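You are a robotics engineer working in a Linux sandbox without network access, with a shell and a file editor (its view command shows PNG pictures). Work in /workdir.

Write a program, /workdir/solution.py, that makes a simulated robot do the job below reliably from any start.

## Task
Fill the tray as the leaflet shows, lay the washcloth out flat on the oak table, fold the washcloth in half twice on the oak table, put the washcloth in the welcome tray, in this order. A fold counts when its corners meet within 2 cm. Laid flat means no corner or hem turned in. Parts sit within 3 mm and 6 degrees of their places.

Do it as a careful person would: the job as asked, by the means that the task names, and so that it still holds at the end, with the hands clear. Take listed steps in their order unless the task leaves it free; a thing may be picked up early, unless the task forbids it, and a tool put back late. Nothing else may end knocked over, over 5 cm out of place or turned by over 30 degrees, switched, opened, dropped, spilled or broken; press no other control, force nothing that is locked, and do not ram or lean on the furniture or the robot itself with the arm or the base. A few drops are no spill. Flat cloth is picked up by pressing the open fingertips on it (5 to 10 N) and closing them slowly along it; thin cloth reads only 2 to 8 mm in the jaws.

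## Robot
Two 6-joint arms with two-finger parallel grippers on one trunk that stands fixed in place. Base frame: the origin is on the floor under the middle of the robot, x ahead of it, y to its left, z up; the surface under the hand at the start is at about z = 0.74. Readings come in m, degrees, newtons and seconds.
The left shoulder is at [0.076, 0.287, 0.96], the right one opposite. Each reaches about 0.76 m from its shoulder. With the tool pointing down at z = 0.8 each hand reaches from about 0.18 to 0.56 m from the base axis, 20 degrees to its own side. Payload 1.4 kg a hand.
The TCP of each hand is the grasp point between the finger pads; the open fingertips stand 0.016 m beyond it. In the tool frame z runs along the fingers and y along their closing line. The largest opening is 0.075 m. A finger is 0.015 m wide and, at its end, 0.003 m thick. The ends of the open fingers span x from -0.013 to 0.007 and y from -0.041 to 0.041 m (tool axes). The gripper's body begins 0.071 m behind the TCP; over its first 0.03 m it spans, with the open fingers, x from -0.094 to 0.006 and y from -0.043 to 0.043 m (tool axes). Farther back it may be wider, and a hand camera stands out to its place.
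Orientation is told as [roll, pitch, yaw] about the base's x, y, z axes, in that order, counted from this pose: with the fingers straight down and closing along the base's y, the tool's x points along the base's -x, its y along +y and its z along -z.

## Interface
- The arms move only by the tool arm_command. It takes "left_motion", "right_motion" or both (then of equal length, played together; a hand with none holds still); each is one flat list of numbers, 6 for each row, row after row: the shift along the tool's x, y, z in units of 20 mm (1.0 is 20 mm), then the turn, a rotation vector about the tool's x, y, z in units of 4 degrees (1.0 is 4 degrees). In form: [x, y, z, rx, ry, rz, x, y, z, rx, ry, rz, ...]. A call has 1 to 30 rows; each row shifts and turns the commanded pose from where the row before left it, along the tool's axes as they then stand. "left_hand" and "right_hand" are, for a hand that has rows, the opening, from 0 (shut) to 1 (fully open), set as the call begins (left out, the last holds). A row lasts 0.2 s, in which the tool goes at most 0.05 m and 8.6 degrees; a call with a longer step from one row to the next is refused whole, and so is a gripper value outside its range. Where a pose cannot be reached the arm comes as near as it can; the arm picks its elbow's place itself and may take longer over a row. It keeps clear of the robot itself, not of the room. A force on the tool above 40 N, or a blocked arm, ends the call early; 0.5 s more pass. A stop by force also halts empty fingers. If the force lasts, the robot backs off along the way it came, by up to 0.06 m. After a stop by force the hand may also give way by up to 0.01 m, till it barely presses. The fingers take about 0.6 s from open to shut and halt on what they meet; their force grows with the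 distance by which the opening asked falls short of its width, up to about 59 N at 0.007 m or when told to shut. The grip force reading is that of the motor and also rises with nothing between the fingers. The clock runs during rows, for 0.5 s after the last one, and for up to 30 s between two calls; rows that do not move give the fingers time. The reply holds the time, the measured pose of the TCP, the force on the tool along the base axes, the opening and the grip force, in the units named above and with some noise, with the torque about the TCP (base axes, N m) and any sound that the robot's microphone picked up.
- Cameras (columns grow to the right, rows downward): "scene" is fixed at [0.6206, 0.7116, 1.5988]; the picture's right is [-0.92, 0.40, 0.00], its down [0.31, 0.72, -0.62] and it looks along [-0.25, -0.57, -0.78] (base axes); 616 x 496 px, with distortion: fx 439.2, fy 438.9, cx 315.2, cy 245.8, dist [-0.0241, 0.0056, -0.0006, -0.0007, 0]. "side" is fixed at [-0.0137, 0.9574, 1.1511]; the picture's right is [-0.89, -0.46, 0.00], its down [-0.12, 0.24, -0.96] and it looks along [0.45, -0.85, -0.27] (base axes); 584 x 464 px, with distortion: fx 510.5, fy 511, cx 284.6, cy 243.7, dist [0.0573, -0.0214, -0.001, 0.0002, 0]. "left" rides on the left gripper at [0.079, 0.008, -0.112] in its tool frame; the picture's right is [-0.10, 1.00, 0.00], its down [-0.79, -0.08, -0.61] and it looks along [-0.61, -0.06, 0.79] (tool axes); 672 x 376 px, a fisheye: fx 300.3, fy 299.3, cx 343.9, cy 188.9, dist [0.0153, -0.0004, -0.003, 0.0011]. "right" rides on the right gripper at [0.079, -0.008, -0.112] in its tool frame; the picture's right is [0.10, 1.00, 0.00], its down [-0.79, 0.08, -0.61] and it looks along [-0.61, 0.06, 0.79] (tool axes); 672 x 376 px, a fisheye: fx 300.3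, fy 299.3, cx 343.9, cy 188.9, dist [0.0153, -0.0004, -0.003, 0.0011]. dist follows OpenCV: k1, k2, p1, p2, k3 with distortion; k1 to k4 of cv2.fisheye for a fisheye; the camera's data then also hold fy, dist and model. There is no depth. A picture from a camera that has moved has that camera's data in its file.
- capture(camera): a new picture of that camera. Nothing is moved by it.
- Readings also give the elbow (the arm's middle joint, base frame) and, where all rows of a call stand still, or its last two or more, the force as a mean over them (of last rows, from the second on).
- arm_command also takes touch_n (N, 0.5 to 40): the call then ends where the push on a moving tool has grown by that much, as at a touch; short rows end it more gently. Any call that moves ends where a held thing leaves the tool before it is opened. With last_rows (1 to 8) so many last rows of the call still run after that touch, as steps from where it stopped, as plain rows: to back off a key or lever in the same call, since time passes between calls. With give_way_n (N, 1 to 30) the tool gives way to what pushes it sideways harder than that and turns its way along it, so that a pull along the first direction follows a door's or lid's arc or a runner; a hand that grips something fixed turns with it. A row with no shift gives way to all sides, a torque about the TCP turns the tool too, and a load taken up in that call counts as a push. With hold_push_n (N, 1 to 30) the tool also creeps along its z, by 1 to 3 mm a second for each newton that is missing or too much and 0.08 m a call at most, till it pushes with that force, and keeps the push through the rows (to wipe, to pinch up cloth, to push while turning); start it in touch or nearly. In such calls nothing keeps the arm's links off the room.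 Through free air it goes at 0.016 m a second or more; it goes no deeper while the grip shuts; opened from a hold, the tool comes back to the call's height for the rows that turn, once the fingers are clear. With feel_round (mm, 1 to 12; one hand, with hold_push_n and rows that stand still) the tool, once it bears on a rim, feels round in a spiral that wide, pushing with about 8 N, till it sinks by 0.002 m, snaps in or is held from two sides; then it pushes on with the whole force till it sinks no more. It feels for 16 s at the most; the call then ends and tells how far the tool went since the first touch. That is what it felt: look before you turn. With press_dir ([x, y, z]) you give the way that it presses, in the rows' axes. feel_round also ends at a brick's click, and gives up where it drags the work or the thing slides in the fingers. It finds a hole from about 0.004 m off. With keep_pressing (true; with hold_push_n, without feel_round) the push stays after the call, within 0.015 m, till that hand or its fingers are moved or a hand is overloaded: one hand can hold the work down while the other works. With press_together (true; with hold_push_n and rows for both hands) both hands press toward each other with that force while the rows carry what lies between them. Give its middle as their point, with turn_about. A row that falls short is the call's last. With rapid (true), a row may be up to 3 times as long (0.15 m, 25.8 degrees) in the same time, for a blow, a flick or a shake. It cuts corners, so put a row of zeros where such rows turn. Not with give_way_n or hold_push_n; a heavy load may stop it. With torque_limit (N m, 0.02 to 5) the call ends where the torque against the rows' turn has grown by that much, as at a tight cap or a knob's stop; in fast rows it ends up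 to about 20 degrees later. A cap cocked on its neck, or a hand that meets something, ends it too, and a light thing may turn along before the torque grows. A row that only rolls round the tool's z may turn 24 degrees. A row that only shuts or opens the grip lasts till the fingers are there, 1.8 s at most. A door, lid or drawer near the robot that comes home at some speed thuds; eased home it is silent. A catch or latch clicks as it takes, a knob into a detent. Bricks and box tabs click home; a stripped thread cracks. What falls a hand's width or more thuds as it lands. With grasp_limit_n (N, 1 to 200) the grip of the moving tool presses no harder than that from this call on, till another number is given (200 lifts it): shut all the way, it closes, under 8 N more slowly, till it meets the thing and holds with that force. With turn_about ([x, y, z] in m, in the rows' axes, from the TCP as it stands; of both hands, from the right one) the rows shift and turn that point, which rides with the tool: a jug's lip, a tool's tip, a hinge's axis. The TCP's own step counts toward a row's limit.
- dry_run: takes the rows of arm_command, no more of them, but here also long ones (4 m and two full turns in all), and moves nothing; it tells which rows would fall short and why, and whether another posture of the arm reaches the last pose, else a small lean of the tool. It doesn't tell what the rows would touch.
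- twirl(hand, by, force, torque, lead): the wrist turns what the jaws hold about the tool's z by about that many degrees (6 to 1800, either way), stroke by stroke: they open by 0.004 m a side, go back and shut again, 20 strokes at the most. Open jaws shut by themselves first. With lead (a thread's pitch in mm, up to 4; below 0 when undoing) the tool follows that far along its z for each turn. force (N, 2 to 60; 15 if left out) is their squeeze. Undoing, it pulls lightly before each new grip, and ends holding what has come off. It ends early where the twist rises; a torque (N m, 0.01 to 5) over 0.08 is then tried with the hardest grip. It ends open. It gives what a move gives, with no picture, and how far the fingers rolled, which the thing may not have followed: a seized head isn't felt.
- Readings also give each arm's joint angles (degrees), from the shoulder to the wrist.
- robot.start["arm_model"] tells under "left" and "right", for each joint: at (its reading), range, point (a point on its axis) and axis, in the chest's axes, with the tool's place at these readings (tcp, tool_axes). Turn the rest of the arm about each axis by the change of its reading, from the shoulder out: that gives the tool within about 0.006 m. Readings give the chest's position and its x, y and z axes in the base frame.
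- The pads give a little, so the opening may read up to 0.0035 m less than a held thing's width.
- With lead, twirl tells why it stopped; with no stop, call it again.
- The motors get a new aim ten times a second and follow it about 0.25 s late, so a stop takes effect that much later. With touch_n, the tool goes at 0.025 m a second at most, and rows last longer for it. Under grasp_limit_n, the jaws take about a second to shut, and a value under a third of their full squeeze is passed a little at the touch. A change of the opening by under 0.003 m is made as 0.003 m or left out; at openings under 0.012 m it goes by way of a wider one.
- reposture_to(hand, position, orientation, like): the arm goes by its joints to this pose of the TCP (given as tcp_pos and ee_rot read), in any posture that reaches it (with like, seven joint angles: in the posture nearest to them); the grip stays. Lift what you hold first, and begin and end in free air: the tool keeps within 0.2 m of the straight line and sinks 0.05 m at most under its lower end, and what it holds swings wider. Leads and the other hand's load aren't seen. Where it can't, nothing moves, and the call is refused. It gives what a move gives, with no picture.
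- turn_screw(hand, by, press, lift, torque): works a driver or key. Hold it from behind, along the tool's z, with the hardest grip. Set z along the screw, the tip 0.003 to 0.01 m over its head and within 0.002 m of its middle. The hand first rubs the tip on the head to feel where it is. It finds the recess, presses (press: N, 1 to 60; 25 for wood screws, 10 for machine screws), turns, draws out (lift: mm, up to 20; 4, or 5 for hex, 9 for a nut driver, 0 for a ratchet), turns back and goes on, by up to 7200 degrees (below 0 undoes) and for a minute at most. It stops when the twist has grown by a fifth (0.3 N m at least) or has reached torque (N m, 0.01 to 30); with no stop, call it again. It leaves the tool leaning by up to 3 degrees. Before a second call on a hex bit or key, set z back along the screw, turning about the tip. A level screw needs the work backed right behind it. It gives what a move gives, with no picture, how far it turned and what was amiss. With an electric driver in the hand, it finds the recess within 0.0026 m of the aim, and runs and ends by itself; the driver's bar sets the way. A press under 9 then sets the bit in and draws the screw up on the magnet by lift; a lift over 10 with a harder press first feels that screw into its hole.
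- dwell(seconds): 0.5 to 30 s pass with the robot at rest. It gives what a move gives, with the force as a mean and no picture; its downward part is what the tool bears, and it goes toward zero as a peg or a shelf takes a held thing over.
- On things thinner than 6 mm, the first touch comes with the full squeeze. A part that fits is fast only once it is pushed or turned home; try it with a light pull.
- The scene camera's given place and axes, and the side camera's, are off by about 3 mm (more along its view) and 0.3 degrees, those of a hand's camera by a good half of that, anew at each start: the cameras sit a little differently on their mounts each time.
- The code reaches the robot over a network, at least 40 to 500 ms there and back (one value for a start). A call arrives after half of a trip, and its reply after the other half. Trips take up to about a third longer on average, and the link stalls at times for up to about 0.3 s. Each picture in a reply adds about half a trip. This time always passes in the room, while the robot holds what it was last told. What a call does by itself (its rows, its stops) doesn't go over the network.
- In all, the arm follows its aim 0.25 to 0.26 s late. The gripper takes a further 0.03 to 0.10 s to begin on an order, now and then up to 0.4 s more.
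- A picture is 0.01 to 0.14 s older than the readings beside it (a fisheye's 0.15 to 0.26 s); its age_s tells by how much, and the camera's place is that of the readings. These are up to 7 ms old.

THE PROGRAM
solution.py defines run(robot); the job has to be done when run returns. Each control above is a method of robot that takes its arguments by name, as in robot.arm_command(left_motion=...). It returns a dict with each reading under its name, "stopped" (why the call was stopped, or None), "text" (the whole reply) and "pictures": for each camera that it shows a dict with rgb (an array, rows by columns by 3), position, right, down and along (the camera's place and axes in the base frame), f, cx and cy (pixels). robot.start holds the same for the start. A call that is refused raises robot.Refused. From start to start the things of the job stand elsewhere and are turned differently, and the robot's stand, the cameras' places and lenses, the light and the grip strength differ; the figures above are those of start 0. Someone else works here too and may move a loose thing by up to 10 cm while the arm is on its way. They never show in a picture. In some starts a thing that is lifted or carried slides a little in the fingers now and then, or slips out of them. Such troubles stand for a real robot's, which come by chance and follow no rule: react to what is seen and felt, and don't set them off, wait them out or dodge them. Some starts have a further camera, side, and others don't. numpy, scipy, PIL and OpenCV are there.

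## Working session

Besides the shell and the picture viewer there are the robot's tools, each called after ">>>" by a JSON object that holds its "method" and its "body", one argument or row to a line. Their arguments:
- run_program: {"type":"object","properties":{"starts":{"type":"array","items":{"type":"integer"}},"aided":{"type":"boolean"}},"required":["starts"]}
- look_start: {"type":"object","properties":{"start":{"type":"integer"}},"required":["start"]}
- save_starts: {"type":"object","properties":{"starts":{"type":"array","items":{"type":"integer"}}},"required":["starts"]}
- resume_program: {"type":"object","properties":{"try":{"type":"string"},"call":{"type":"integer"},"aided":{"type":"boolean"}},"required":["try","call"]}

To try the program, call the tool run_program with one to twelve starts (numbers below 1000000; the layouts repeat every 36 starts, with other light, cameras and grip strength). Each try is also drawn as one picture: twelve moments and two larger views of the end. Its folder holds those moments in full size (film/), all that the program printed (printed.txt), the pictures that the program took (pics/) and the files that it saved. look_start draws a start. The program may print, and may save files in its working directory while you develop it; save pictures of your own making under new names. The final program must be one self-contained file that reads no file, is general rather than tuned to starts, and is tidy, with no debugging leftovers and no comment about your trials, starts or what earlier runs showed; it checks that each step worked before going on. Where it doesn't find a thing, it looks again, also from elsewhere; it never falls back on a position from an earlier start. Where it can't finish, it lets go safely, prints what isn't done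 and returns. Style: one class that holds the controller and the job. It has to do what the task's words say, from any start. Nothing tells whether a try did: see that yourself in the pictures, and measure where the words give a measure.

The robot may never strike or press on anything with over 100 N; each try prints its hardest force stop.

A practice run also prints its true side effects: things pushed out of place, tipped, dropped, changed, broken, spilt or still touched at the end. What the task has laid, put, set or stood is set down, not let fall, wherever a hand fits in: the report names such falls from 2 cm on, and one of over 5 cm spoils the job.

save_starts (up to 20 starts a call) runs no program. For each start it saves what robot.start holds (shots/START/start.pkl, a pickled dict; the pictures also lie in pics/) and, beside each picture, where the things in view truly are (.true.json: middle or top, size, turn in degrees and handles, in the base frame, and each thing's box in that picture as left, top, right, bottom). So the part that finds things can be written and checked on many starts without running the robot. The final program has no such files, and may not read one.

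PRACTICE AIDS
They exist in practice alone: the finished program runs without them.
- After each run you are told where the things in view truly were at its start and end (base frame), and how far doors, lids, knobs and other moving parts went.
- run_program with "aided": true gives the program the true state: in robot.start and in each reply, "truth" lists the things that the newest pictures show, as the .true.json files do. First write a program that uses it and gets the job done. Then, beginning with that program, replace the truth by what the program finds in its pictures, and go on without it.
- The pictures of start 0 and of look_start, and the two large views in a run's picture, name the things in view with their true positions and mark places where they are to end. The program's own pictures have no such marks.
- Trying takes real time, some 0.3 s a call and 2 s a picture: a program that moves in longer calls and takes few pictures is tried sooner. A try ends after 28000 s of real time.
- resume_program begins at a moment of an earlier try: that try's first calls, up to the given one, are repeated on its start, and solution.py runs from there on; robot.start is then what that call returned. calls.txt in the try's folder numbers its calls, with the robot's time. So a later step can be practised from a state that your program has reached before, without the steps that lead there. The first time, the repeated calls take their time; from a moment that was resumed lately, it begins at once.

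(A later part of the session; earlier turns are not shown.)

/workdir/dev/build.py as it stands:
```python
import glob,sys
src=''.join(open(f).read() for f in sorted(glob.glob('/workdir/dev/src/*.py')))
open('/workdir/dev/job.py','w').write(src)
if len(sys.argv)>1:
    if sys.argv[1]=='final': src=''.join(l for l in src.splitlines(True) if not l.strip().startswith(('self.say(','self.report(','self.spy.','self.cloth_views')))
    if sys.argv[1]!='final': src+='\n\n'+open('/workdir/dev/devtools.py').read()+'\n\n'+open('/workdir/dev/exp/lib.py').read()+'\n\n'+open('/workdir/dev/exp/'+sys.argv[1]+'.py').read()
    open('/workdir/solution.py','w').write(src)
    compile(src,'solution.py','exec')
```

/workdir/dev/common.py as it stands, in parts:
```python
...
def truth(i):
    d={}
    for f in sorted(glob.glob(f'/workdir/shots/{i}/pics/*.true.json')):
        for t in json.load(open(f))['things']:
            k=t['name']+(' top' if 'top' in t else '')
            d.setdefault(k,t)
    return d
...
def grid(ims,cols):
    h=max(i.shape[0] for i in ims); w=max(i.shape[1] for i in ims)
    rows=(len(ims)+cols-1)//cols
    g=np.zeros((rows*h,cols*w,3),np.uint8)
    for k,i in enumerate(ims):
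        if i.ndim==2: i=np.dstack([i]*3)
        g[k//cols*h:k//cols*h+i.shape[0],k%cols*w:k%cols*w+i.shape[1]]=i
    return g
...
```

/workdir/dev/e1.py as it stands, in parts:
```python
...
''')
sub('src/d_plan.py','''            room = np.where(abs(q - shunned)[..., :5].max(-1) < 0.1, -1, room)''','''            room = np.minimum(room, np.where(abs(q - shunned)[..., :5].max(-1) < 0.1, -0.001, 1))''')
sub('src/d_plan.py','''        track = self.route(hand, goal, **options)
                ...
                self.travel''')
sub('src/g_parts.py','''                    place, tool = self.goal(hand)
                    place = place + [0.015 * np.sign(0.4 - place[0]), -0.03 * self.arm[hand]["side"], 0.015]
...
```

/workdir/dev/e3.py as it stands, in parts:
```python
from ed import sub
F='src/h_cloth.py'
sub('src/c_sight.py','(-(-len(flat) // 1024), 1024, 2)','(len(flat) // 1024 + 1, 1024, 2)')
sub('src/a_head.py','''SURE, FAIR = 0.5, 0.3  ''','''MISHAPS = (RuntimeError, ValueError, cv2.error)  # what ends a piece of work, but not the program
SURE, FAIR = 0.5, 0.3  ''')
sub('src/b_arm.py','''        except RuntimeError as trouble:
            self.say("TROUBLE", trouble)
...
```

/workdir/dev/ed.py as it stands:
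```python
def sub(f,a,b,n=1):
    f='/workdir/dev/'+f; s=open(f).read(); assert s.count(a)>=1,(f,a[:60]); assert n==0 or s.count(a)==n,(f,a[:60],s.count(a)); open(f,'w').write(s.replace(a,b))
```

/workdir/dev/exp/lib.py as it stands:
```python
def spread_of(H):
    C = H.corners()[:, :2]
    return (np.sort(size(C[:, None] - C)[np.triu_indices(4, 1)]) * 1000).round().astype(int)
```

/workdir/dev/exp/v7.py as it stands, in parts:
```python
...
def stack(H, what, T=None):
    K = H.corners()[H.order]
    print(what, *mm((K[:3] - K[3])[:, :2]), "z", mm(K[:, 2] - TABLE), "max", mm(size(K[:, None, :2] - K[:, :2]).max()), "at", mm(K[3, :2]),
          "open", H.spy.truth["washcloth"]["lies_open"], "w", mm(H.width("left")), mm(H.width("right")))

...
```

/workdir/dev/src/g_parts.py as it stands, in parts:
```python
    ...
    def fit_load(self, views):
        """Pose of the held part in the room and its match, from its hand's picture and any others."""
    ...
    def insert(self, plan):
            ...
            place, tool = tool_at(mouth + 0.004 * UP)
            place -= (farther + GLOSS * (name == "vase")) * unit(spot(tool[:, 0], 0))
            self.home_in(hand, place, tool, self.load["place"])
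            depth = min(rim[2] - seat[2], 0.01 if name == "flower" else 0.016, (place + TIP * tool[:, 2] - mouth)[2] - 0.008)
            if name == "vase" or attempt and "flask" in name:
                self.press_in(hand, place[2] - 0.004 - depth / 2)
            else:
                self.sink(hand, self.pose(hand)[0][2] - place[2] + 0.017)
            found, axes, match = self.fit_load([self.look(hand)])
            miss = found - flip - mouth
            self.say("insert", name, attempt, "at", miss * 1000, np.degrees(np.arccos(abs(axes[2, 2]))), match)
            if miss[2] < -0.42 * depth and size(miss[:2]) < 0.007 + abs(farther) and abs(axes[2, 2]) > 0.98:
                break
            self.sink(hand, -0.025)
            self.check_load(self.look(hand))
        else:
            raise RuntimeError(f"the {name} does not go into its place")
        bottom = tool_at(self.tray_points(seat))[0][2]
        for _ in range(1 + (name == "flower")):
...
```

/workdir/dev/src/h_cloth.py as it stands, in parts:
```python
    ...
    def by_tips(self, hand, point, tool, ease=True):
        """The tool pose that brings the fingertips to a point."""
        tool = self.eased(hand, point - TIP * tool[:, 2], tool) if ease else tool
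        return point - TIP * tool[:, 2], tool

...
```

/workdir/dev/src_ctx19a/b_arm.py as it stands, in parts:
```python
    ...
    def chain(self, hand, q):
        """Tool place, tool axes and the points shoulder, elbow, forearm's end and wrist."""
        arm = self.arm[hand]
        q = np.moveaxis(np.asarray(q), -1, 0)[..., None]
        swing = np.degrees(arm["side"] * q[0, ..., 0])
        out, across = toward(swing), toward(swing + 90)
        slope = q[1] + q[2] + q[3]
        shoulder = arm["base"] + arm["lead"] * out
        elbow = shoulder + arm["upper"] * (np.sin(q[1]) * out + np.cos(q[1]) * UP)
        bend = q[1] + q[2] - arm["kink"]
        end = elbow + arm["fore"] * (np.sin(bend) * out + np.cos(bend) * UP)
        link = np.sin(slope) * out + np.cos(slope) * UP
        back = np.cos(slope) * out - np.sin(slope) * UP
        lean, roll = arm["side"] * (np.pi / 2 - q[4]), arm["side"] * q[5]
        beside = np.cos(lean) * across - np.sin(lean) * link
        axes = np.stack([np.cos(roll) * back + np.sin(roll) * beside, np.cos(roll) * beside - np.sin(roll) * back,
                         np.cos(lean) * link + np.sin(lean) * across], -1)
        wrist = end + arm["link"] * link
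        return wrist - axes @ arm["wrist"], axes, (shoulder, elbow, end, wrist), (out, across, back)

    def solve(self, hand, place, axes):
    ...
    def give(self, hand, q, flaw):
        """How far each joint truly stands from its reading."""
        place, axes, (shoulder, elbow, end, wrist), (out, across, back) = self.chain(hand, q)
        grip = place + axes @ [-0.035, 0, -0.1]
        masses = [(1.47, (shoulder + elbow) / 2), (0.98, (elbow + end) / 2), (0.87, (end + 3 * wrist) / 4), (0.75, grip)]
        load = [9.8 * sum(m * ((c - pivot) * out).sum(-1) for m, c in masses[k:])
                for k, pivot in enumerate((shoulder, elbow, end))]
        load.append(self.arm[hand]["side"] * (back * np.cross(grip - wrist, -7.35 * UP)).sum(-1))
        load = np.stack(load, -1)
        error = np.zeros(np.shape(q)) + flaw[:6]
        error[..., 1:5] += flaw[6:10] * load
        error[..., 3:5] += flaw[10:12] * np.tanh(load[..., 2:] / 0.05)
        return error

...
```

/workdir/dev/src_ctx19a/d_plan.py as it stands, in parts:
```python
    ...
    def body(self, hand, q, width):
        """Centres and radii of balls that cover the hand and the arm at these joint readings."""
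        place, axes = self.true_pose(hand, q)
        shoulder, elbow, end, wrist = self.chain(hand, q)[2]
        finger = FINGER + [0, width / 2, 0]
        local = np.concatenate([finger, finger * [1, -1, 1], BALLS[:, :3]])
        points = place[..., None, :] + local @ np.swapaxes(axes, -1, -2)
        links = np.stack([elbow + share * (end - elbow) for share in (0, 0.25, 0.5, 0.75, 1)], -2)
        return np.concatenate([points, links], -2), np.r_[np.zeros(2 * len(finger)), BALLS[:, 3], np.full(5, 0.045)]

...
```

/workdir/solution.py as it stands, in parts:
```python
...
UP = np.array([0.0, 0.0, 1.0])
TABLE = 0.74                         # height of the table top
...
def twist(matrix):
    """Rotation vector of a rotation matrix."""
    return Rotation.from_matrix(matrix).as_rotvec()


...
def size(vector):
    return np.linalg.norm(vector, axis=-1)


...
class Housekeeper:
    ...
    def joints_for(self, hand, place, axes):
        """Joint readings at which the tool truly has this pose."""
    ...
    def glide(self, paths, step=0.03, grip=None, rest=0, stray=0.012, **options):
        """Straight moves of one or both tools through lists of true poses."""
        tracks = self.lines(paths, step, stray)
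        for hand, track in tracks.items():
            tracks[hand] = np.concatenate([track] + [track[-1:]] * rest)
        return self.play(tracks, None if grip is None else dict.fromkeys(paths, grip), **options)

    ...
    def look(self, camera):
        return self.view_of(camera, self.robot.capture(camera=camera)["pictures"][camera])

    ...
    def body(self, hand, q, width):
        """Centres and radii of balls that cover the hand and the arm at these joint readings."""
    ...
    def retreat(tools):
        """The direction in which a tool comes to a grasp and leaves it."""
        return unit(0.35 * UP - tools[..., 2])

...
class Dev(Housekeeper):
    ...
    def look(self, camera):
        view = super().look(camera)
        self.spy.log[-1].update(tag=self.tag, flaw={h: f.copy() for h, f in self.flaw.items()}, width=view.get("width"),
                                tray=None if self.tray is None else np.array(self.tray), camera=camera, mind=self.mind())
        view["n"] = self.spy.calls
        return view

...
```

>>> {"method": "run_program", "body": {
  "starts": [434,435,440,442,443,450,453,455,457,463,465,466],
  "aided": true
}}

```text
start 434: the program ran to its end; ended at 629 s after 380 calls; force stops 0; side effects: none; picture: runs/076_start434/film.png
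truly, at the start (base frame, m): monoi flask middle [0.57, -0.413, 0.779], turned -4.0 degrees; lotion flask middle [0.284, -0.101, 0.779], turned 36.0 degrees; bath salts flask middle [0.321, -0.497, 0.779], turned 110.0 degrees; guest soap middle [0.409, -0.483, 0.752], turned -86.0 degrees; bud vase middle [0.503, -0.156, 0.764], turned 74.0 degrees; tiare flower middle [0.622, -0.193, 0.751], turned -72.0 degrees; washcloth middle [0.376, -0.016, 0.758], its own corners [[0.353, 0.076, 0.743], [0.408, -0.004, 0.743], [0.492, -0.113, 0.743], [0.249, -0.022, 0.743]], 34% lying open; oak table top [0.525, 0.225, 0.74], turned -90.0 degrees; welcome tray top [0.333, -0.325, 0.746], turned -90.0 degrees; welcome tray middle [0.38, -0.325, 0.751], turned -90.0 degrees; flower block middle [0.575, -0.095, 0.754], turned -90.0 degrees
truly, at the end (base frame, m): monoi flask middle [0.503, -0.255, 0.785], turned 14.0 degrees; lotion flask middle [0.502, -0.301, 0.785], turned -27.0 degrees; bath salts flask middle [0.502, -0.348, 0.785], turned 151.0 degrees; guest soap middle [0.456, -0.324, 0.764], turned -90.0 degrees; bud vase middle [0.501, -0.396, 0.77], turned 47.0 degrees; tiare flower middle [0.502, -0.397, 0.791], turned 124.0 degrees; washcloth middle [0.346, -0.328, 0.762], its own corners [[0.406, -0.254, 0.751], [0.409, -0.26, 0.771], [0.402, -0.251, 0.763], [0.406, -0.255, 0.757]], 24% lying open; oak table top [0.525, 0.225, 0.74], turned -90.0 degrees; welcome tray top [0.333, -0.325, 0.746], turned -90.0 degrees; orange t-shirt middle [0.412, 0.449, 0.766], its own corners (two of the hem, then the upper outer ends) [[0.43, 0.441, 0.741], [0.396, 0.5, 0.741], [0.374, 0.536, 0.745], [0.478, 0.376, 0.741]], the middle of its top edge [0.412, 0.564,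 0.741], 24% lying open; welcome tray middle [0.38, -0.325, 0.751], turned -90.0 degrees
parts [1 0 0 0] [0 1 0 0] [0 1 0 0] [-1 -1  0  0] [ 0 -2  0  0] [1 1 0 0] t 358 folded 13 t 546 stowed 11 The tray is filled and holds the folded washcloth.
cpu 63 MB 297 t 628.6 calls 380

start 435: the program ran to its end; ended at 888 s after 487 calls; force stops 0; side effects: none; picture: runs/076_start435/film.png
truly, at the start (base frame, m): monoi flask middle [0.4, -0.434, 0.779], turned -123.0 degrees; lotion flask middle [0.262, -0.445, 0.779], turned -99.0 degrees; bath salts flask middle [0.325, -0.434, 0.779], turned -59.0 degrees; guest soap middle [0.528, -0.428, 0.752], turned -97.0 degrees; bud vase middle [0.577, -0.147, 0.764], turned 54.0 degrees; tiare flower middle [0.489, 0.011, 0.751], turned -36.0 degrees; washcloth middle [0.308, 0.011, 0.76], its own corners [[0.263, 0.103, 0.743], [0.347, 0.028, 0.743], [0.437, -0.069, 0.764], [0.189, -0.02, 0.743]], 35% lying open; oak table top [0.525, 0.275, 0.74], turned -90.0 degrees; welcome tray top [0.333, -0.275, 0.746], turned -90.0 degrees; welcome tray middle [0.38, -0.275, 0.751], turned -90.0 degrees; flower block middle [0.53, -0.051, 0.754], turned -88.0 degrees; leaflet middle [0.742, -0.247, 0.873], turned -91.0 degrees
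truly, at the end (base frame, m): monoi flask middle [0.505, -0.205, 0.785], turned -97.0 degrees; lotion flask middle [0.504, -0.252, 0.785], turned -41.0 degrees; bath salts flask middle [0.502, -0.298, 0.785], turned -29.0 degrees; guest soap middle [0.457, -0.274, 0.764], turned -91.0 degrees; bud vase middle [0.501, -0.346, 0.77], turned 34.0 degrees; tiare flower middle [0.502, -0.345, 0.791], turned -17.0 degrees; washcloth middle [0.335, -0.268, 0.762], its own corners [[0.391, -0.191, 0.763], [0.401, -0.198, 0.755], [0.401, -0.199, 0.749], [0.397, -0.201, 0.773]], 25% lying open; oak table top [0.525, 0.275, 0.74], turned -90.0 degrees; welcome tray top [0.335, -0.271, 0.746], turned -92.0 degrees; orange t-shirt middle [0.412, 0.499, 0.766], its own corners (two of the hem, then the upper outer ends) [[0.43, 0.491, 0.741], [0.396, 0.55, 0.741], [0.374, 0.586, 0.745], [0.479, 0.426, 0.741]], the middle of its top edge [0.412, 0.614, 0.741], 24% lying open; welcome tray middle [0.382, -0.272, 0.751], turned -92.0 degrees
parts [-1  1  0  0] [-1  1  0  0] [-1  2  0  0] [0 0 0 0] [0 1 0 0] [0 1 0 0] t 498 folded 17 t 774 stowed 13 The tray is filled and holds the folded washcloth.
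cpu 66 MB 253 t 887.8 calls 487

start 440: the program ran to its end; ended at 897 s after 462 calls; force stops 0; side effects: none; picture: runs/076_start440/film.png
truly, at the start (base frame, m): monoi flask middle [0.472, -0.442, 0.779], turned 16.0 degrees; lotion flask middle [0.346, -0.471, 0.779], turned 74.0 degrees; bath salts flask middle [0.276, -0.444, 0.779], turned -56.0 degrees; guest soap middle [0.658, -0.44, 0.752], turned -83.0 degrees; bud vase middle [0.571, -0.329, 0.764], turned -10.0 degrees; tiare flower middle [0.508, -0.021, 0.751], turned -173.0 degrees; washcloth middle [0.312, -0.011, 0.76], its own corners [[0.323, 0.085, 0.743], [0.355, -0.013, 0.743], [0.377, -0.137, 0.771], [0.192, 0.027, 0.743]], 35% lying open; oak table top [0.525, 0.275, 0.74], turned -90.0 degrees; welcome tray top [0.333, -0.275, 0.746], turned -90.0 degrees; welcome tray middle [0.38, -0.275, 0.751], turned -90.0 degrees; flower block middle [0.575, -0.045, 0.754], turned -90.0 degrees
truly, at the end (base frame, m): monoi flask middle [0.501, -0.204, 0.785], turned 46.0 degrees; lotion flask middle [0.502, -0.251, 0.785], turned 104.0 degrees; bath salts flask middle [0.501, -0.299, 0.785], turned 4.0 degrees; guest soap middle [0.456, -0.275, 0.764], turned -90.0 degrees; bud vase middle [0.501, -0.345, 0.77], turned -15.0 degrees; tiare flower middle [0.502, -0.344, 0.791], turned -115.0 degrees; washcloth middle [0.345, -0.282, 0.76], its own corners [[0.401, -0.203, 0.749], [0.411, -0.213, 0.771], [0.401, -0.202, 0.763], [0.403, -0.203, 0.755]], 26% lying open; oak table top [0.525, 0.275, 0.74], turned -90.0 degrees; welcome tray top [0.333, -0.275, 0.746], turned -90.0 degrees; orange t-shirt middle [0.412, 0.499, 0.766], its own corners (two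 of the hem, then the upper outer ends) [[0.43, 0.491, 0.741], [0.396, 0.55, 0.741], [0.374, 0.586, 0.745], [0.479, 0.426, 0.741]], the middle of its top edge [0.412, 0.614, 0.741], 24% lying open; welcome tray middle [0.38, -0.275, 0.751], turned -90.0 degrees
parts [-1  1  0  0] [0 1 0 0] [-1  0  0  0] [-1  0  0  0] [0 1 0 0] [1 0 0 0] t 517 folded 15 t 807 stowed 15 The tray is filled and holds the folded washcloth.
cpu 71 MB 256 t 896.6 calls 462

start 442: the program ran to its end; ended at 988 s after 561 calls; force stops 0; side effects: none; picture: runs/076_start442/film.png
truly, at the start (base frame, m): monoi flask middle [0.596, -0.223, 0.779], turned -72.0 degrees; lotion flask middle [0.248, -0.447, 0.779], turned 32.0 degrees; bath salts flask middle [0.323, -0.42, 0.779], turned -36.0 degrees; guest soap middle [0.487, -0.435, 0.752], turned -148.0 degrees; bud vase middle [0.497, 0.078, 0.764], turned 65.0 degrees; tiare flower middle [0.575, -0.072, 0.751], turned -88.0 degrees; washcloth middle [0.326, -0.012, 0.757], its own corners [[0.288, 0.078, 0.743], [0.358, 0.004, 0.743], [0.441, -0.105, 0.784], [0.2, -0.035, 0.743]], 36% lying open; oak table top [0.525, 0.275, 0.74], turned -90.0 degrees; welcome tray top [0.333, -0.275, 0.746], turned -90.0 degrees; welcome tray middle [0.38, -0.275, 0.751], turned -90.0 degrees; flower block middle [0.551, -0.034, 0.754], turned -126.0 degrees
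truly, at the end (base frame, m): monoi flask middle [0.501, -0.204, 0.785], turned -67.0 degrees; lotion flask middle [0.501, -0.252, 0.785], turned 104.0 degrees; bath salts flask middle [0.501, -0.299, 0.785], turned -9.0 degrees; guest soap middle [0.455, -0.276, 0.764], turned -90.0 degrees; bud vase middle [0.503, -0.345, 0.77], turned 22.0 degrees; tiare flower middle [0.502, -0.345, 0.791], turned 112.0 degrees; washcloth middle [0.343, -0.278, 0.762], its own corners [[0.41, -0.203, 0.761], [0.4, -0.206, 0.756], [0.406, -0.208, 0.751], [0.4, -0.207, 0.778]], 24% lying open; oak table top [0.525, 0.275, 0.74], turned -90.0 degrees; welcome tray top [0.333, -0.277, 0.746], turned -89.0 degrees; orange t-shirt middle [0.412, 0.499, 0.766], its own corners (two of the hem, then the upper outer ends) [[0.43, 0.491, 0.741], [0.396, 0.55, 0.741], [0.374, 0.586, 0.745], [0.479, 0.426, 0.741]], the middle of its top edge [0.412, 0.614, 0.741], 24% lying open; welcome tray middle [0.38, -0.276, 0.751], turned -89.0 degrees
parts [0 1 0 0] [-1  1  0  0] [-1  1  0  0] [0 0 0 0] [-1  0  0  0] [ 1 -1  0  0] t 403 folded 12 t 882 stowed 11 The tray is filled and holds the folded washcloth.
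cpu 81 MB 260 t 988.3 calls 561

start 443: the program ran to its end; ended at 882 s after 455 calls; force stops 0; side effects: none; picture: runs/076_start443/film.png
truly, at the start (base frame, m): monoi flask middle [0.467, -0.387, 0.779], turned -178.0 degrees; lotion flask middle [0.309, -0.372, 0.779], turned 171.0 degrees; bath salts flask middle [0.616, -0.367, 0.779], turned -23.0 degrees; guest soap middle [0.585, -0.244, 0.752], turned -172.0 degrees; bud vase middle [0.555, 0.098, 0.764], turned 54.0 degrees; tiare flower middle [0.586, -0.145, 0.751], turned -169.0 degrees; washcloth middle [0.324, 0.032, 0.761], its own corners [[0.337, 0.119, 0.743], [0.343, 0.018, 0.742], [0.397, -0.079, 0.744], [0.25, 0.1, 0.756]], 26% lying open; oak table top [0.525, 0.325, 0.74], turned -90.0 degrees; welcome tray top [0.333, -0.225, 0.746], turned -90.0 degrees; welcome tray middle [0.38, -0.225, 0.751], turned -90.0 degrees; flower block middle [0.575, 0.005, 0.754], turned -90.0 degrees
truly, at the end (base frame, m): monoi flask middle [0.502, -0.155, 0.785], turned -150.0 degrees; lotion flask middle [0.501, -0.201, 0.785], turned -151.0 degrees; bath salts flask middle [0.502, -0.249, 0.785], turned -16.0 degrees; guest soap middle [0.456, -0.225, 0.764], turned 90.0 degrees; bud vase middle [0.503, -0.294, 0.77], turned 15.0 degrees; tiare flower middle [0.503, -0.294, 0.791], turned 123.0 degrees; washcloth middle [0.345, -0.232, 0.758], its own corners [[0.417, -0.155, 0.759], [0.407, -0.16, 0.75], [0.409, -0.167, 0.769], [0.411, -0.156, 0.766]], 26% lying open; oak table top [0.525, 0.325, 0.74], turned -90.0 degrees; welcome tray top [0.333, -0.226, 0.746], turned -90.0 degrees; orange t-shirt middle [0.412, 0.549, 0.766], its own corners (two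 of the hem, then the upper outer ends) [[0.43, 0.541, 0.741], [0.396, 0.6, 0.741], [0.374, 0.636, 0.745], [0.479, 0.476, 0.741]], the middle of its top edge [0.412, 0.664, 0.741], 24% lying open; welcome tray middle [0.38, -0.226, 0.751], turned -90.0 degrees
parts [0 1 0 0] [-1  2  0  0] [0 1 0 0] [1 2 0 0] [1 2 0 0] [1 1 0 0] t 539 folded 16 t 800 stowed 14 The tray is filled and holds the folded washcloth.
cpu 69 MB 259 t 881.6 calls 455

start 450: the program ran to its end; ended at 721 s after 418 calls; force stops 0; side effects: none; picture: runs/076_start450/film.png
truly, at the start (base frame, m): monoi flask middle [0.497, -0.441, 0.779], turned 42.0 degrees; lotion flask middle [0.261, -0.416, 0.779], turned -9.0 degrees; bath salts flask middle [0.669, -0.436, 0.779], turned 140.0 degrees; guest soap middle [0.665, -0.189, 0.752], turned -95.0 degrees; bud vase middle [0.492, 0.085, 0.764], turned 35.0 degrees; tiare flower middle [0.63, -0.285, 0.751], turned 50.0 degrees; washcloth middle [0.371, 0.01, 0.757], its own corners [[0.401, 0.106, 0.743], [0.41, 0.001, 0.743], [0.414, -0.13, 0.771], [0.243, 0.063, 0.743]], 38% lying open; oak table top [0.575, 0.275, 0.74], turned -90.0 degrees; welcome tray top [0.383, -0.275, 0.746], turned -90.0 degrees; welcome tray middle [0.43, -0.275, 0.751], turned -90.0 degrees
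truly, at the end (base frame, m): monoi flask middle [0.551, -0.204, 0.785], turned 72.0 degrees; lotion flask middle [0.551, -0.252, 0.785], turned 64.0 degrees; bath salts flask middle [0.552, -0.298, 0.785], turned 151.0 degrees; guest soap middle [0.506, -0.275, 0.764], turned -90.0 degrees; bud vase middle [0.551, -0.345, 0.77], turned -13.0 degrees; tiare flower middle [0.551, -0.344, 0.791], turned 144.0 degrees; washcloth middle [0.384, -0.289, 0.759], its own corners [[0.445, -0.212, 0.749], [0.444, -0.216, 0.772], [0.442, -0.206, 0.763], [0.446, -0.211, 0.757]], 26% lying open; oak table top [0.575, 0.275, 0.74], turned -90.0 degrees; welcome tray top [0.383, -0.275, 0.746], turned -90.0 degrees; orange t-shirt middle [0.462, 0.499, 0.766], its own corners (two of the hem, then the upper outer ends) [[0.48, 0.491, 0.741], [0.446, 0.549, 0.741], [0.424, 0.586, 0.745], [0.529, 0.426, 0.741]], the middle of its top edge [0.462, 0.614, 0.741], 24% lying open; welcome tray middle [0.43, -0.275, 0.751], turned -90.0 degrees
parts [-1  1  0  0] [-1  0  0  0] [0 1 0 0] [-1  0  0  0] [-1  1  0  0] [1 0 0 0] t 412 folded 14 t 628 stowed 10 The tray is filled and holds the folded washcloth.
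cpu 61 MB 264 t 721.0 calls 418

start 453: the program ran to its end; ended at 781 s after 442 calls; force stops 0; side effects: none; picture: runs/076_start453/film.png
truly, at the start (base frame, m): monoi flask middle [0.354, -0.338, 0.779], turned 60.0 degrees; lotion flask middle [0.236, -0.332, 0.779], turned 129.0 degrees; bath salts flask middle [0.299, -0.319, 0.779], turned -20.0 degrees; guest soap middle [0.505, -0.346, 0.752], turned 2.0 degrees; bud vase middle [0.59, -0.09, 0.764], turned -80.0 degrees; tiare flower middle [0.507, 0.144, 0.751], turned 0.0 degrees; washcloth middle [0.374, 0.174, 0.761], its own corners [[0.387, 0.26, 0.743], [0.393, 0.159, 0.742], [0.442, 0.064, 0.744], [0.297, 0.241, 0.756]], 25% lying open; oak table top [0.525, 0.375, 0.74], turned -90.0 degrees; welcome tray top [0.333, -0.175, 0.746], turned -90.0 degrees; welcome tray middle [0.38, -0.175, 0.751], turned -90.0 degrees; flower block middle [0.468, 0.135, 0.754], turned -72.0 degrees
truly, at the end (base frame, m): monoi flask middle [0.508, -0.105, 0.785], turned 89.0 degrees; lotion flask middle [0.506, -0.153, 0.785], turned -151.0 degrees; bath salts flask middle [0.503, -0.201, 0.785], turned 1.0 degrees; guest soap middle [0.457, -0.174, 0.764], turned -92.0 degrees; bud vase middle [0.5, -0.246, 0.77], turned -79.0 degrees; tiare flower middle [0.5, -0.247, 0.791], turned 130.0 degrees; washcloth middle [0.334, -0.175, 0.759], its own corners [[0.391, -0.101, 0.75], [0.398, -0.099, 0.773], [0.394, -0.091, 0.764], [0.387, -0.096, 0.755]], 26% lying open; oak table top [0.525, 0.375, 0.74], turned -90.0 degrees; welcome tray top [0.335, -0.168, 0.746], turned -93.0 degrees; orange t-shirt middle [0.412, 0.599, 0.766], its own corners (two of the hem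, then the upper outer ends) [[0.43, 0.591, 0.741], [0.396, 0.65, 0.741], [0.374, 0.686, 0.745], [0.479, 0.526, 0.741]], the middle of its top edge [0.412, 0.714, 0.741], 24% lying open
parts [0 2 0 0] [1 0 0 0] [ 0 -1  0  0] [0 0 0 0] [ 0 -1  0  0] [1 0 0 0] t 334 folded 11 t 669 stowed 11 The tray is filled and holds the folded washcloth.
cpu 60 MB 253 t 781.1 calls 442

start 455: the program ran to its end; ended at 757 s after 394 calls; force stops 0; side effects: none; picture: runs/076_start455/film.png
truly, at the start (base frame, m): monoi flask middle [0.622, -0.462, 0.779], turned 75.0 degrees; lotion flask middle [0.294, -0.433, 0.779], turned 157.0 degrees; bath salts flask middle [0.364, -0.47, 0.779], turned -92.0 degrees; guest soap middle [0.497, -0.451, 0.752], turned -54.0 degrees; bud vase middle [0.622, -0.408, 0.764], turned 75.0 degrees; tiare flower middle [0.607, -0.273, 0.751], turned 124.0 degrees; washcloth middle [0.409, 0.052, 0.76], its own corners [[0.408, 0.149, 0.743], [0.444, 0.053, 0.743], [0.449, 0.0, 0.782], [0.292, 0.087, 0.743]], 32% lying open; oak table top [0.575, 0.275, 0.74], turned -90.0 degrees; welcome tray top [0.383, -0.275, 0.746], turned -90.0 degrees; flower block middle [0.625, -0.045, 0.754], turned -90.0 degrees; welcome tray middle [0.43, -0.275, 0.751], turned -90.0 degrees
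truly, at the end (base frame, m): monoi flask middle [0.556, -0.202, 0.785], turned 100.0 degrees; lotion flask middle [0.555, -0.249, 0.785], turned -153.0 degrees; bath salts flask middle [0.555, -0.296, 0.785], turned -59.0 degrees; guest soap middle [0.509, -0.271, 0.764], turned -90.0 degrees; bud vase middle [0.553, -0.342, 0.77], turned 80.0 degrees; tiare flower middle [0.555, -0.342, 0.791], turned 132.0 degrees; washcloth middle [0.398, -0.278, 0.76], its own corners [[0.464, -0.211, 0.749], [0.467, -0.215, 0.777], [0.47, -0.207, 0.764], [0.463, -0.208, 0.757]], 24% lying open; oak table top [0.575, 0.275, 0.74], turned -90.0 degrees; welcome tray top [0.387, -0.27, 0.746], turned -91.0 degrees; orange t-shirt middle [0.462, 0.499, 0.766], its own corners (two of the hem, then the upper outer ends) [[0.48, 0.491, 0.741], [0.446, 0.549, 0.741], [0.424, 0.586, 0.745], [0.529, 0.426, 0.741]], the middle of its top edge [0.462, 0.614, 0.741], 24% lying open; welcome tray middle [0.434, -0.27, 0.751], turned -91.0 degrees
parts [-1  0  0  0] [-1  0  0  0] [-1  0  0  0] [-2  0  0  0] [0 0 0 0] [0 0 0 0] t 381 folded 9 t 662 stowed 9 The tray is filled and holds the folded washcloth.
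cpu 58 MB 253 t 756.6 calls 394

start 457: the program ran to its end; ended at 759 s after 394 calls; force stops 0; side effects: none; picture: runs/076_start457/film.png
truly, at the start (base frame, m): monoi flask middle [0.6, -0.364, 0.779], turned 65.0 degrees; lotion flask middle [0.309, -0.466, 0.779], turned -155.0 degrees; bath salts flask middle [0.241, -0.426, 0.779], turned -19.0 degrees; guest soap middle [0.586, -0.286, 0.752], turned 10.0 degrees; bud vase middle [0.61, -0.138, 0.764], turned -24.0 degrees; tiare flower middle [0.517, 0.066, 0.751], turned 10.0 degrees; washcloth middle [0.326, -0.02, 0.759], its own corners [[0.339, 0.073, 0.743], [0.351, -0.035, 0.743], [0.37, -0.167, 0.758], [0.204, 0.021, 0.743]], 36% lying open; oak table top [0.525, 0.275, 0.74], turned -90.0 degrees; welcome tray top [0.333, -0.275, 0.746], turned -90.0 degrees; welcome tray middle [0.38, -0.275, 0.751], turned -90.0 degrees; flower block middle [0.575, -0.045, 0.754], turned -90.0 degrees
truly, at the end (base frame, m): monoi flask middle [0.502, -0.204, 0.785], turned 89.0 degrees; lotion flask middle [0.502, -0.251, 0.785], turned -115.0 degrees; bath salts flask middle [0.503, -0.299, 0.785], turned -42.0 degrees; guest soap middle [0.456, -0.276, 0.764], turned 90.0 degrees; bud vase middle [0.501, -0.346, 0.77], turned -36.0 degrees; tiare flower middle [0.502, -0.345, 0.791], turned -136.0 degrees; washcloth middle [0.344, -0.274, 0.759], its own corners [[0.402, -0.198, 0.751], [0.409, -0.206, 0.772], [0.407, -0.194, 0.765], [0.404, -0.196, 0.758]], 26% lying open; oak table top [0.525, 0.275, 0.74], turned -90.0 degrees; welcome tray top [0.333, -0.275, 0.746], turned -90.0 degrees; orange t-shirt middle [0.412, 0.499, 0.766], its own corners (two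 of the hem, then the upper outer ends) [[0.43, 0.491, 0.741], [0.396, 0.55, 0.741], [0.374, 0.586, 0.745], [0.479, 0.426, 0.741]], the middle of its top edge [0.412, 0.614, 0.741], 24% lying open; welcome tray middle [0.38, -0.275, 0.751], turned -90.0 degrees
parts [1 1 0 0] [0 1 0 0] [1 1 0 0] [-1 -1  0  0] [0 0 0 0] [ 1 -1  0  0] t 460 folded 14 t 671 stowed 12 The tray is filled and holds the folded washcloth.
cpu 60 MB 258 t 758.7 calls 394

start 463: the program ran to its end; ended at 925 s after 425 calls; force stops 0; side effects: none; picture: runs/076_start463/film.png
truly, at the start (base frame, m): monoi flask middle [0.487, -0.437, 0.779], turned -145.0 degrees; lotion flask middle [0.301, -0.465, 0.779], turned -160.0 degrees; bath salts flask middle [0.586, -0.463, 0.779], turned 61.0 degrees; guest soap middle [0.69, -0.409, 0.752], turned -23.0 degrees; bud vase middle [0.549, 0.088, 0.764], turned -28.0 degrees; tiare flower middle [0.7, -0.2, 0.751], turned -88.0 degrees; washcloth middle [0.4, 0.021, 0.761], its own corners [[0.382, 0.109, 0.743], [0.427, 0.021, 0.743], [0.506, -0.079, 0.743], [0.341, 0.06, 0.753]], 25% lying open; oak table top [0.625, 0.275, 0.74], turned -90.0 degrees; welcome tray top [0.433, -0.275, 0.746], turned -90.0 degrees; welcome tray middle [0.48, -0.275, 0.751], turned -90.0 degrees
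truly, at the end (base frame, m): monoi flask middle [0.601, -0.204, 0.785], turned -114.0 degrees; lotion flask middle [0.601, -0.251, 0.785], turned -118.0 degrees; bath salts flask middle [0.601, -0.298, 0.785], turned 76.0 degrees; guest soap middle [0.556, -0.275, 0.764], turned 90.0 degrees; bud vase middle [0.603, -0.344, 0.77], turned -67.0 degrees; tiare flower middle [0.602, -0.343, 0.791], turned 120.0 degrees; washcloth middle [0.439, -0.278, 0.76], its own corners [[0.484, -0.194, 0.749], [0.487, -0.198, 0.772], [0.486, -0.189, 0.764], [0.484, -0.192, 0.755]], 25% lying open; oak table top [0.625, 0.275, 0.74], turned -90.0 degrees; welcome tray top [0.433, -0.275, 0.746], turned -90.0 degrees; orange t-shirt middle [0.512, 0.499, 0.766], its own corners (two of the hem, then the upper outer ends) [[0.53, 0.491, 0.741], [0.496, 0.549, 0.741], [0.474, 0.586, 0.745], [0.579, 0.426, 0.741]], the middle of its top edge [0.512, 0.614, 0.741], 24% lying open; welcome tray middle [0.48, -0.275, 0.751], turned -90.0 degrees
parts [-1  1  0  0] [-1  1  0  0] [-1  1  0  0] [1 1 0 0] [0 2 0 0] [1 0 0 0] t 502 folded 10 t 839 stowed 9 The tray is filled and holds the folded washcloth.
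cpu 59 MB 259 t 924.5 calls 425

start 465: the program ran to its end; ended at 1005 s after 478 calls; force stops 0; side effects: none; picture: runs/076_start465/film.png
truly, at the start (base frame, m): monoi flask middle [0.576, -0.339, 0.779], turned 91.0 degrees; lotion flask middle [0.275, -0.342, 0.779], turned -106.0 degrees; bath salts flask middle [0.405, -0.323, 0.779], turned -97.0 degrees; guest soap middle [0.505, -0.346, 0.752], turned -25.0 degrees; bud vase middle [0.643, -0.127, 0.764], turned -33.0 degrees; tiare flower middle [0.627, -0.029, 0.751], turned 93.0 degrees; washcloth middle [0.398, 0.068, 0.761], its own corners [[0.372, 0.152, 0.743], [0.428, 0.072, 0.743], [0.513, -0.019, 0.744], [0.339, 0.102, 0.751]], 25% lying open; oak table top [0.575, 0.375, 0.74], turned -90.0 degrees; welcome tray top [0.383, -0.175, 0.746], turned -90.0 degrees; welcome tray middle [0.43, -0.175, 0.751], turned -90.0 degrees; flower block middle [0.625, 0.055, 0.754], turned -90.0 degrees
truly, at the end (base frame, m): monoi flask middle [0.551, -0.106, 0.785], turned 113.0 degrees; lotion flask middle [0.552, -0.151, 0.785], turned -49.0 degrees; bath salts flask middle [0.552, -0.2, 0.785], turned -95.0 degrees; guest soap middle [0.506, -0.174, 0.764], turned -90.0 degrees; bud vase middle [0.553, -0.246, 0.77], turned -16.0 degrees; tiare flower middle [0.554, -0.245, 0.791], turned 152.0 degrees; washcloth middle [0.394, -0.171, 0.759], its own corners [[0.449, -0.097, 0.777], [0.448, -0.083, 0.762], [0.447, -0.088, 0.755], [0.444, -0.089, 0.749]], 26% lying open; oak table top [0.575, 0.375, 0.74], turned -90.0 degrees; welcome tray top [0.383, -0.175, 0.746], turned -90.0 degrees; orange t-shirt middle [0.462, 0.599, 0.766], its own corners (two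 of the hem, then the upper outer ends) [[0.48, 0.591, 0.741], [0.446, 0.649, 0.741], [0.424, 0.686, 0.745], [0.529, 0.526, 0.741]], the middle of its top edge [0.462, 0.714, 0.741], 24% lying open
parts [-1 -1  0  0] [0 1 0 0] [ 0 -1  0  0] [ 1 -1  0  0] [2 0 0 0] [1 1 0 0] t 404 folded 16 t 921 stowed 14 The tray is filled and holds the folded washcloth.
cpu 71 MB 261 t 1004.6 calls 478

start 466: the program ran to its end; ended at 698 s after 382 calls; force stops 0; side effects: none; picture: runs/076_start466/film.png
truly, at the start (base frame, m): monoi flask middle [0.479, -0.466, 0.779], turned -12.0 degrees; lotion flask middle [0.283, -0.438, 0.779], turned -149.0 degrees; bath salts flask middle [0.342, -0.415, 0.779], turned -97.0 degrees; guest soap middle [0.606, -0.442, 0.752], turned 31.0 degrees; bud vase middle [0.646, -0.318, 0.764], turned -63.0 degrees; tiare flower middle [0.647, -0.25, 0.751], turned -142.0 degrees; washcloth middle [0.349, 0.058, 0.761], its own corners [[0.364, 0.147, 0.743], [0.37, 0.046, 0.743], [0.421, -0.054, 0.743], [0.283, 0.127, 0.753]], 26% lying open; oak table top [0.575, 0.275, 0.74], turned -90.0 degrees; welcome tray top [0.383, -0.275, 0.746], turned -90.0 degrees; welcome tray middle [0.43, -0.275, 0.751], turned -90.0 degrees; flower block middle [0.625, -0.045, 0.754], turned -90.0 degrees
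truly, at the end (base frame, m): monoi flask middle [0.552, -0.204, 0.785], turned 21.0 degrees; lotion flask middle [0.552, -0.252, 0.785], turned -102.0 degrees; bath salts flask middle [0.552, -0.298, 0.785], turned -77.0 degrees; guest soap middle [0.506, -0.274, 0.764], turned 90.0 degrees; bud vase middle [0.553, -0.344, 0.77], turned -77.0 degrees; tiare flower middle [0.554, -0.343, 0.791], turned 126.0 degrees; washcloth middle [0.396, -0.265, 0.76], its own corners [[0.464, -0.194, 0.75], [0.459, -0.197, 0.774], [0.457, -0.186, 0.761], [0.463, -0.194, 0.756]], 26% lying open; oak table top [0.575, 0.275, 0.74], turned -90.0 degrees; welcome tray top [0.384, -0.273, 0.746], turned -90.0 degrees; orange t-shirt middle [0.462, 0.499, 0.766], its own corners (two of the hem, then the upper outer ends) [[0.48, 0.491, 0.741], [0.446, 0.549, 0.741], [0.424, 0.586, 0.745], [0.529, 0.426, 0.741]], the middle of its top edge [0.462, 0.614, 0.741], 24% lying open; welcome tray middle [0.431, -0.274, 0.751], turned -90.0 degrees
parts [-1  0  0  0] [-1 -1  0  0] [-1  0  0  0] [0 0 0 0] [1 1 0 0] [0 0 0 0] t 378 folded 17 t 626 stowed 11 The tray is filled and holds the folded washcloth.
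cpu 56 MB 250 t 698.0 calls 382
```

```bash
cd /workdir/dev; cat > lint.py <<'E'
import ast,re,sys
s=open('/workdir/solution.py').read(); T=ast.parse(s)
for f in ast.walk(T):
    if isinstance(f,ast.FunctionDef):
        st={n.id for n in ast.walk(f) if isinstance(n,ast.Name) and isinstance(n.ctx,ast.Store)}|{a.arg for a in f.args.args}
        ld={n.id for n in ast.walk(f) if isinstance(n,ast.Name) and isinstance(n.ctx,ast.Load)}
        u=st-ld-{'_','self'}
        if u: print('unused',f.name,u)
        if len(re.findall(r'\b'+f.name+r'\b',s))<2 and f.name not in('run','__init__'): print('never called',f.name)
for n in T.body:
    if isinstance(n,ast.Assign):
        for t in ast.walk(n.targets[0]):
            if isinstance(t,ast.Name) and len(re.findall(r'\b'+t.id+r'\b',s))<2: print('unused const',t.id)
attrs=set(re.findall(r'self\.(\w+) *=[^=]',s))
for a in attrs:
    if len(re.findall(r'self\.'+a+r'\b',s))<2: print('attr once',a)
C=[n for n in T.body if isinstance(n,ast.ClassDef)][0]
defs={f.name for f in C.body if isinstance(f,ast.FunctionDef)}
stored={n.attr for n in ast.walk(C) if isinstance(n,ast.Attribute) and isinstance(n.ctx,ast.Store)}
print('undefined',{n.attr for n in ast.walk(C) if isinstance(n,ast.Attribute) and isinstance(n.value,ast.Name) and n.value.id=='self'}-defs-stored)
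print('long',[(i+1,len(l)) for i,l in enumerate(s.splitlines()) if len(l)>150])
print('no doc',[f.name for f in C.body if isinstance(f,ast.FunctionDef) and not ast.get_docstring(f)])
E
python3 build.py final; python3 lint.py; grep -n "#" ../solution.py | grep -v -- "-----" | cut -c1-160
```

```text
unused give {'across'}
unused body {'shoulder', 'wrist'}
unused insert {'match'}
undefined set()
long [(2018, 152), (2070, 152), (2119, 155), (2411, 169), (2422, 153)]
no doc ['__init__', 'reading', 'within_range', 'joints', 'width', 'resample', 'move', 'given_axes', 'camera_pose', 'look', 'middle', 'sink', 'fingertips', 'put_block_back', 'stand_clear']
12:JOINTS = [0, 1, 3, 4, 5, 6]          # the six real joints among the seven readings
13:STIFFNESS = np.array([80.0, 80, 80, 10, 10, 10])  # of the joints, N m per radian
14:RUN_UP = np.radians([1, 1.6, 1.8, -3.4, 1, 1])     # how far they all turn on the last stretch to an exact pose
16:TABLE = 0.74                         # height of the table top
17:CLUTTER = 0.085                      # nothing loose on it stands higher
18:JAW = 0.075                          # largest opening
19:PLATE = (0.16, 0.433, 0.861)         # front, half width and top of the plate that carries the arms
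20:TIP = 0.016                          # fingertips beyond the TCP
21:RELEASE = 0.004                      # how far each finger opens to let a part go
23:GLOSS = 0.002                        # by how much the vase's mirroring wall makes it seem farther in the jaws
24:CLOTH = 0.297                        # side of the washcloth
25:STEP = 0.002                         # fineness of its outlines
26:MARKED = 0.5                         # how much a mark stands out from its rim at the least, as a logarithm
27:MISHAPS = (RuntimeError, ValueError, cv2.error)  # what ends a piece of work, but not the program
28:SURE, FAIR = 0.5, 0.3                # how well an outline has to match when found and when followed
30:# The tray, in its own frame: origin under its middle, x toward the row of holes.
33:BAY = (-0.047, 0.0965, 0.0987)       # x of the middle, half sizes
39:# What an arm's readings may be off by: joint zeros, give under gravity, play, base and hand offsets.
44:# The hand's shape in its tool frame: points on a finger (y from its pad) and balls (x, y, z, radius).
52:GUARD = 0.004 + np.repeat([0, 0.027, 0.01, 0, -0.008], [30, 9, 2, 3, 5])  # what the robot keeps between these and its body
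137:# Each part with the mix of redness, blueness and brightness that sets it off, and its seat in the tray.
```

```bash
cd /workdir/dev; python3 - <<'E'
from ed import sub
sub('src/b_arm.py','(shoulder, elbow, end, wrist), (out, across, back) = self.chain(hand, q)\n        grip','(shoulder, elbow, end, wrist), (out, back) = self.chain(hand, q)\n        grip')
sub('src/b_arm.py','(shoulder, elbow, end, wrist), (out, across, back)\n','(shoulder, elbow, end, wrist), (out, back)\n')
sub('src/b_arm.py','''"""Tool place, tool axes and the points shoulder, elbow, forearm's end and wrist."""''','''"""Tool place, tool axes, the points shoulder, elbow, forearm's end and wrist, and the axes for the arm's reach and the wrist's lean."""''')
sub('src/d_plan.py','shoulder, elbow, end, wrist = self.chain(hand, q)[2]','elbow, end = self.chain(hand, q)[2][1:3]')
sub('src/g_parts.py','''            found, axes, match = self.fit_load([self.look(hand)])
''','''            found, axes, _ = self.fit_load([self.look(hand)])
''')
sub('src/g_parts.py','np.degrees(np.arccos(abs(axes[2, 2]))), match)','np.degrees(np.arccos(abs(axes[2, 2]))))')
sub('src/a_head.py','MISHAPS = (RuntimeError, ValueError, cv2.error)','MISHAPS = (RuntimeError, ValueError, LookupError, cv2.error)')
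E
python3 build.py final; python3 lint.py; sed -n '2018p;2070p;2119p;2411p;2422p' ../solution.py; ls ../runs | grep -E "start(35|71|107)$"; python3 -c "
from common import *
for k,t in truth(35).items(): print(k,t.get('centre',t.get('top')),t.get('yaw'),t.get('size'))"; ls ../shots/35/pics
```

```text
undefined set()
long [(2018, 152), (2070, 152), (2119, 155), (2411, 169), (2422, 153)]
no doc ['__init__', 'reading', 'within_range', 'joints', 'width', 'resample', 'move', 'given_axes', 'camera_pose', 'look', 'middle', 'sink', 'fingertips', 'put_block_back', 'stand_clear']
            bodies.append(self.body(hand, np.stack([self.joints_for(hand, places + far * self.retreat(tools), tools) for far in (0, 0.1)], 1), opening))
        poses = {hand: self.by_tips(hand, spot(grip["point"], self.floor(grip["point"]) + height), grip["tool"], False) for hand, grip in grips.items()}
                ends = {hand: spot(point + shift, self.floor(point + shift) + 0.012 + share * (point[2] - TABLE - 0.02)) for hand, point in points.items()}
        stations = [(point + 0.012 * UP - 0.01 * left, 0, 10)] * int(y > 0.15) + [(bay + frame @ [share * x, run, rise], -swing * x, 40) for share, run, rise, swing in (
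            grip["cost"] += 6 * size(twist(self.by_tips(grip["hand"], station, tool)[1] @ tool.T)) + 8 * size((bay - self.arm[grip["hand"]]["base"])[:2])
042_start35
043_start35
045_start35
048_start35
monoi flask [0.67, -0.33, 0.779] -80.0 [0.03, 0.03, 0.078]
lotion flask [0.334, -0.397, 0.779] -18.0 [0.03, 0.03, 0.078]
bath salts flask [0.446, -0.37, 0.779] -168.0 [0.03, 0.03, 0.078]
guest soap [0.646, -0.249, 0.752] -56.0 [0.052, 0.032, 0.024]
bud vase [0.516, -0.068, 0.764] 166.0 [0.03, 0.03, 0.048]
tiare flower [0.751, 0.08, 0.751] -168.0 [0.042, 0.042, 0.067]
washcloth [0.414, 0.126, 0.757] None None
oak table top [0.575, 0.325, 0.74] -90.0 [1.53, 0.68]
welcome tray top [0.383, -0.225, 0.746] -90.0 [0.196, 0.192]
welcome tray [0.43, -0.225, 0.751] -90.0 [0.21, 0.3, 0.022]
000_left.json
000_left.png
000_left.true.json
000_right.json
000_right.png
000_right.true.json
000_scene.json
000_scene.png
000_scene.true.json
000_side.json
000_side.png
000_side.true.json
```

```bash
cd /workdir/dev; python3 - <<'E'
from ed import sub
sub('src/h_cloth.py','''            bodies.append(self.body(hand, np.stack([self.joints_for(hand, places + far * self.retreat(tools), tools) for far in (0, 0.1)], 1), opening))
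''','''            postures = [self.joints_for(hand, places + far * self.retreat(tools), tools) for far in (0, 0.1)]
            bodies.append(self.body(hand, np.stack(postures, 1), opening))
''')
sub('src/h_cloth.py','''grip["tool"], False) for hand, grip in grips.items()}
        if self.glide(''','''grip["tool"], False)
                 for hand, grip in grips.items()}
        if self.glide(''')
sub('src/h_cloth.py','''share * (point[2] - TABLE - 0.02)) for hand, point in points.items()}''','''share * (point[2] - TABLE - 0.02))
                        for hand, point in points.items()}''')
sub('src/h_cloth.py','''        stations = [(point + 0.012 * UP - 0.01 * left, 0, 10)] * int(y > 0.15) + [(bay + frame @ [share * x, run, rise], -swing * x, 40) for share, run, rise, swing in (
''','''        stations = [(point + 0.012 * UP - 0.01 * left, 0, 10)] * int(y > 0.15)
        stations += [(bay + frame @ [share * x, run, rise], -swing * x, 40) for share, run, rise, swing in (
''')
sub('src/h_cloth.py','''            grip["cost"] += 6 * size(twist(self.by_tips(grip["hand"], station, tool)[1] @ tool.T)) + 8 * size((bay - self.arm[grip["hand"]]["base"])[:2])
''','''            grip["cost"] += 6 * size(twist(self.by_tips(grip["hand"], station, tool)[1] @ tool.T))
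            grip["cost"] += 8 * size((bay - self.arm[grip["hand"]]["base"])[:2])
''')
E
python3 build.py final; python3 lint.py | head -3; cp ../solution.py final_v2.py; tail -25 ../runs/048_start35/notes.txt | cut -c1-160; python3 - <<'E'
from common import *
a=cv2.imread('/workdir/shots/35/pics/000_scene.png'); b=cv2.imread('/workdir/shots/35/pics/000_side.png')
cv2.imwrite('/workdir/v/a.png',grid([cv2.resize(a,None,fx=1.4,fy=1.4),cv2.resize(b,None,fx=1.4,fy=1.4)],2))
E
```

```text
undefined set()
long []
no doc ['__init__', 'reading', 'within_range', 'joints', 'width', 'resample', 'move', 'given_axes', 'camera_pose', 'look', 'middle', 'sink', 'fingertips', 'put_block_back', 'stand_clear']
[210 t=420] uncover flower 0.2255
[210 t=420] search flower
[215 t=434] rake flower left 0.4017 [0.7617 0.0864 0.7663] [-0.033   0.0617  0.    ]
[221 t=461]   track block False [0. 0. 0.] err [ 21.5 -42.   -1.1]
[221 t=461] search block
[247 t=556] uncover flower 0.2459
[247 t=556] search flower
[270 t=654] rake flower left 0.3779 [0.7435 0.078  0.7672] [0.0013 0.07   0.    ]
[275 t=674]   track block False [0. 0. 0.] err [  1.5 -14.9   0.7]
[275 t=674] search block
[291 t=720] uncover flower 0.2464
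[291 t=720] search flower
[296 t=736] rake flower left 0.4188 [0.7475 0.1037 0.7678] [-0.0016  0.07    0.    ]
[302 t=759]   track block False [0. 0. 0.] err [ -4.7 -52.9   0.7]
[302 t=759] search block
[345 t=912] uncover flower 0.2588
[345 t=912] search flower
[349 t=921] rake flower left 0.4409 [0.7667 0.181  0.7712] [-0.0179 -0.0677  0.    ]
[354 t=936]   track block False [0. 0. 0.] err [19.5 53.   2.9]
[354 t=936] search block
[362 t=954] uncover flower 0.2727
[362 t=954] search flower
[366 t=964] rake flower left 0.4307 [0.7607 0.1494 0.766 ] [-0.0176 -0.0677  0.    ]
[371 t=981]   track block False [0. 0. 0.] err [10.8 18.3  2.3]
[371 t=981] search block
```

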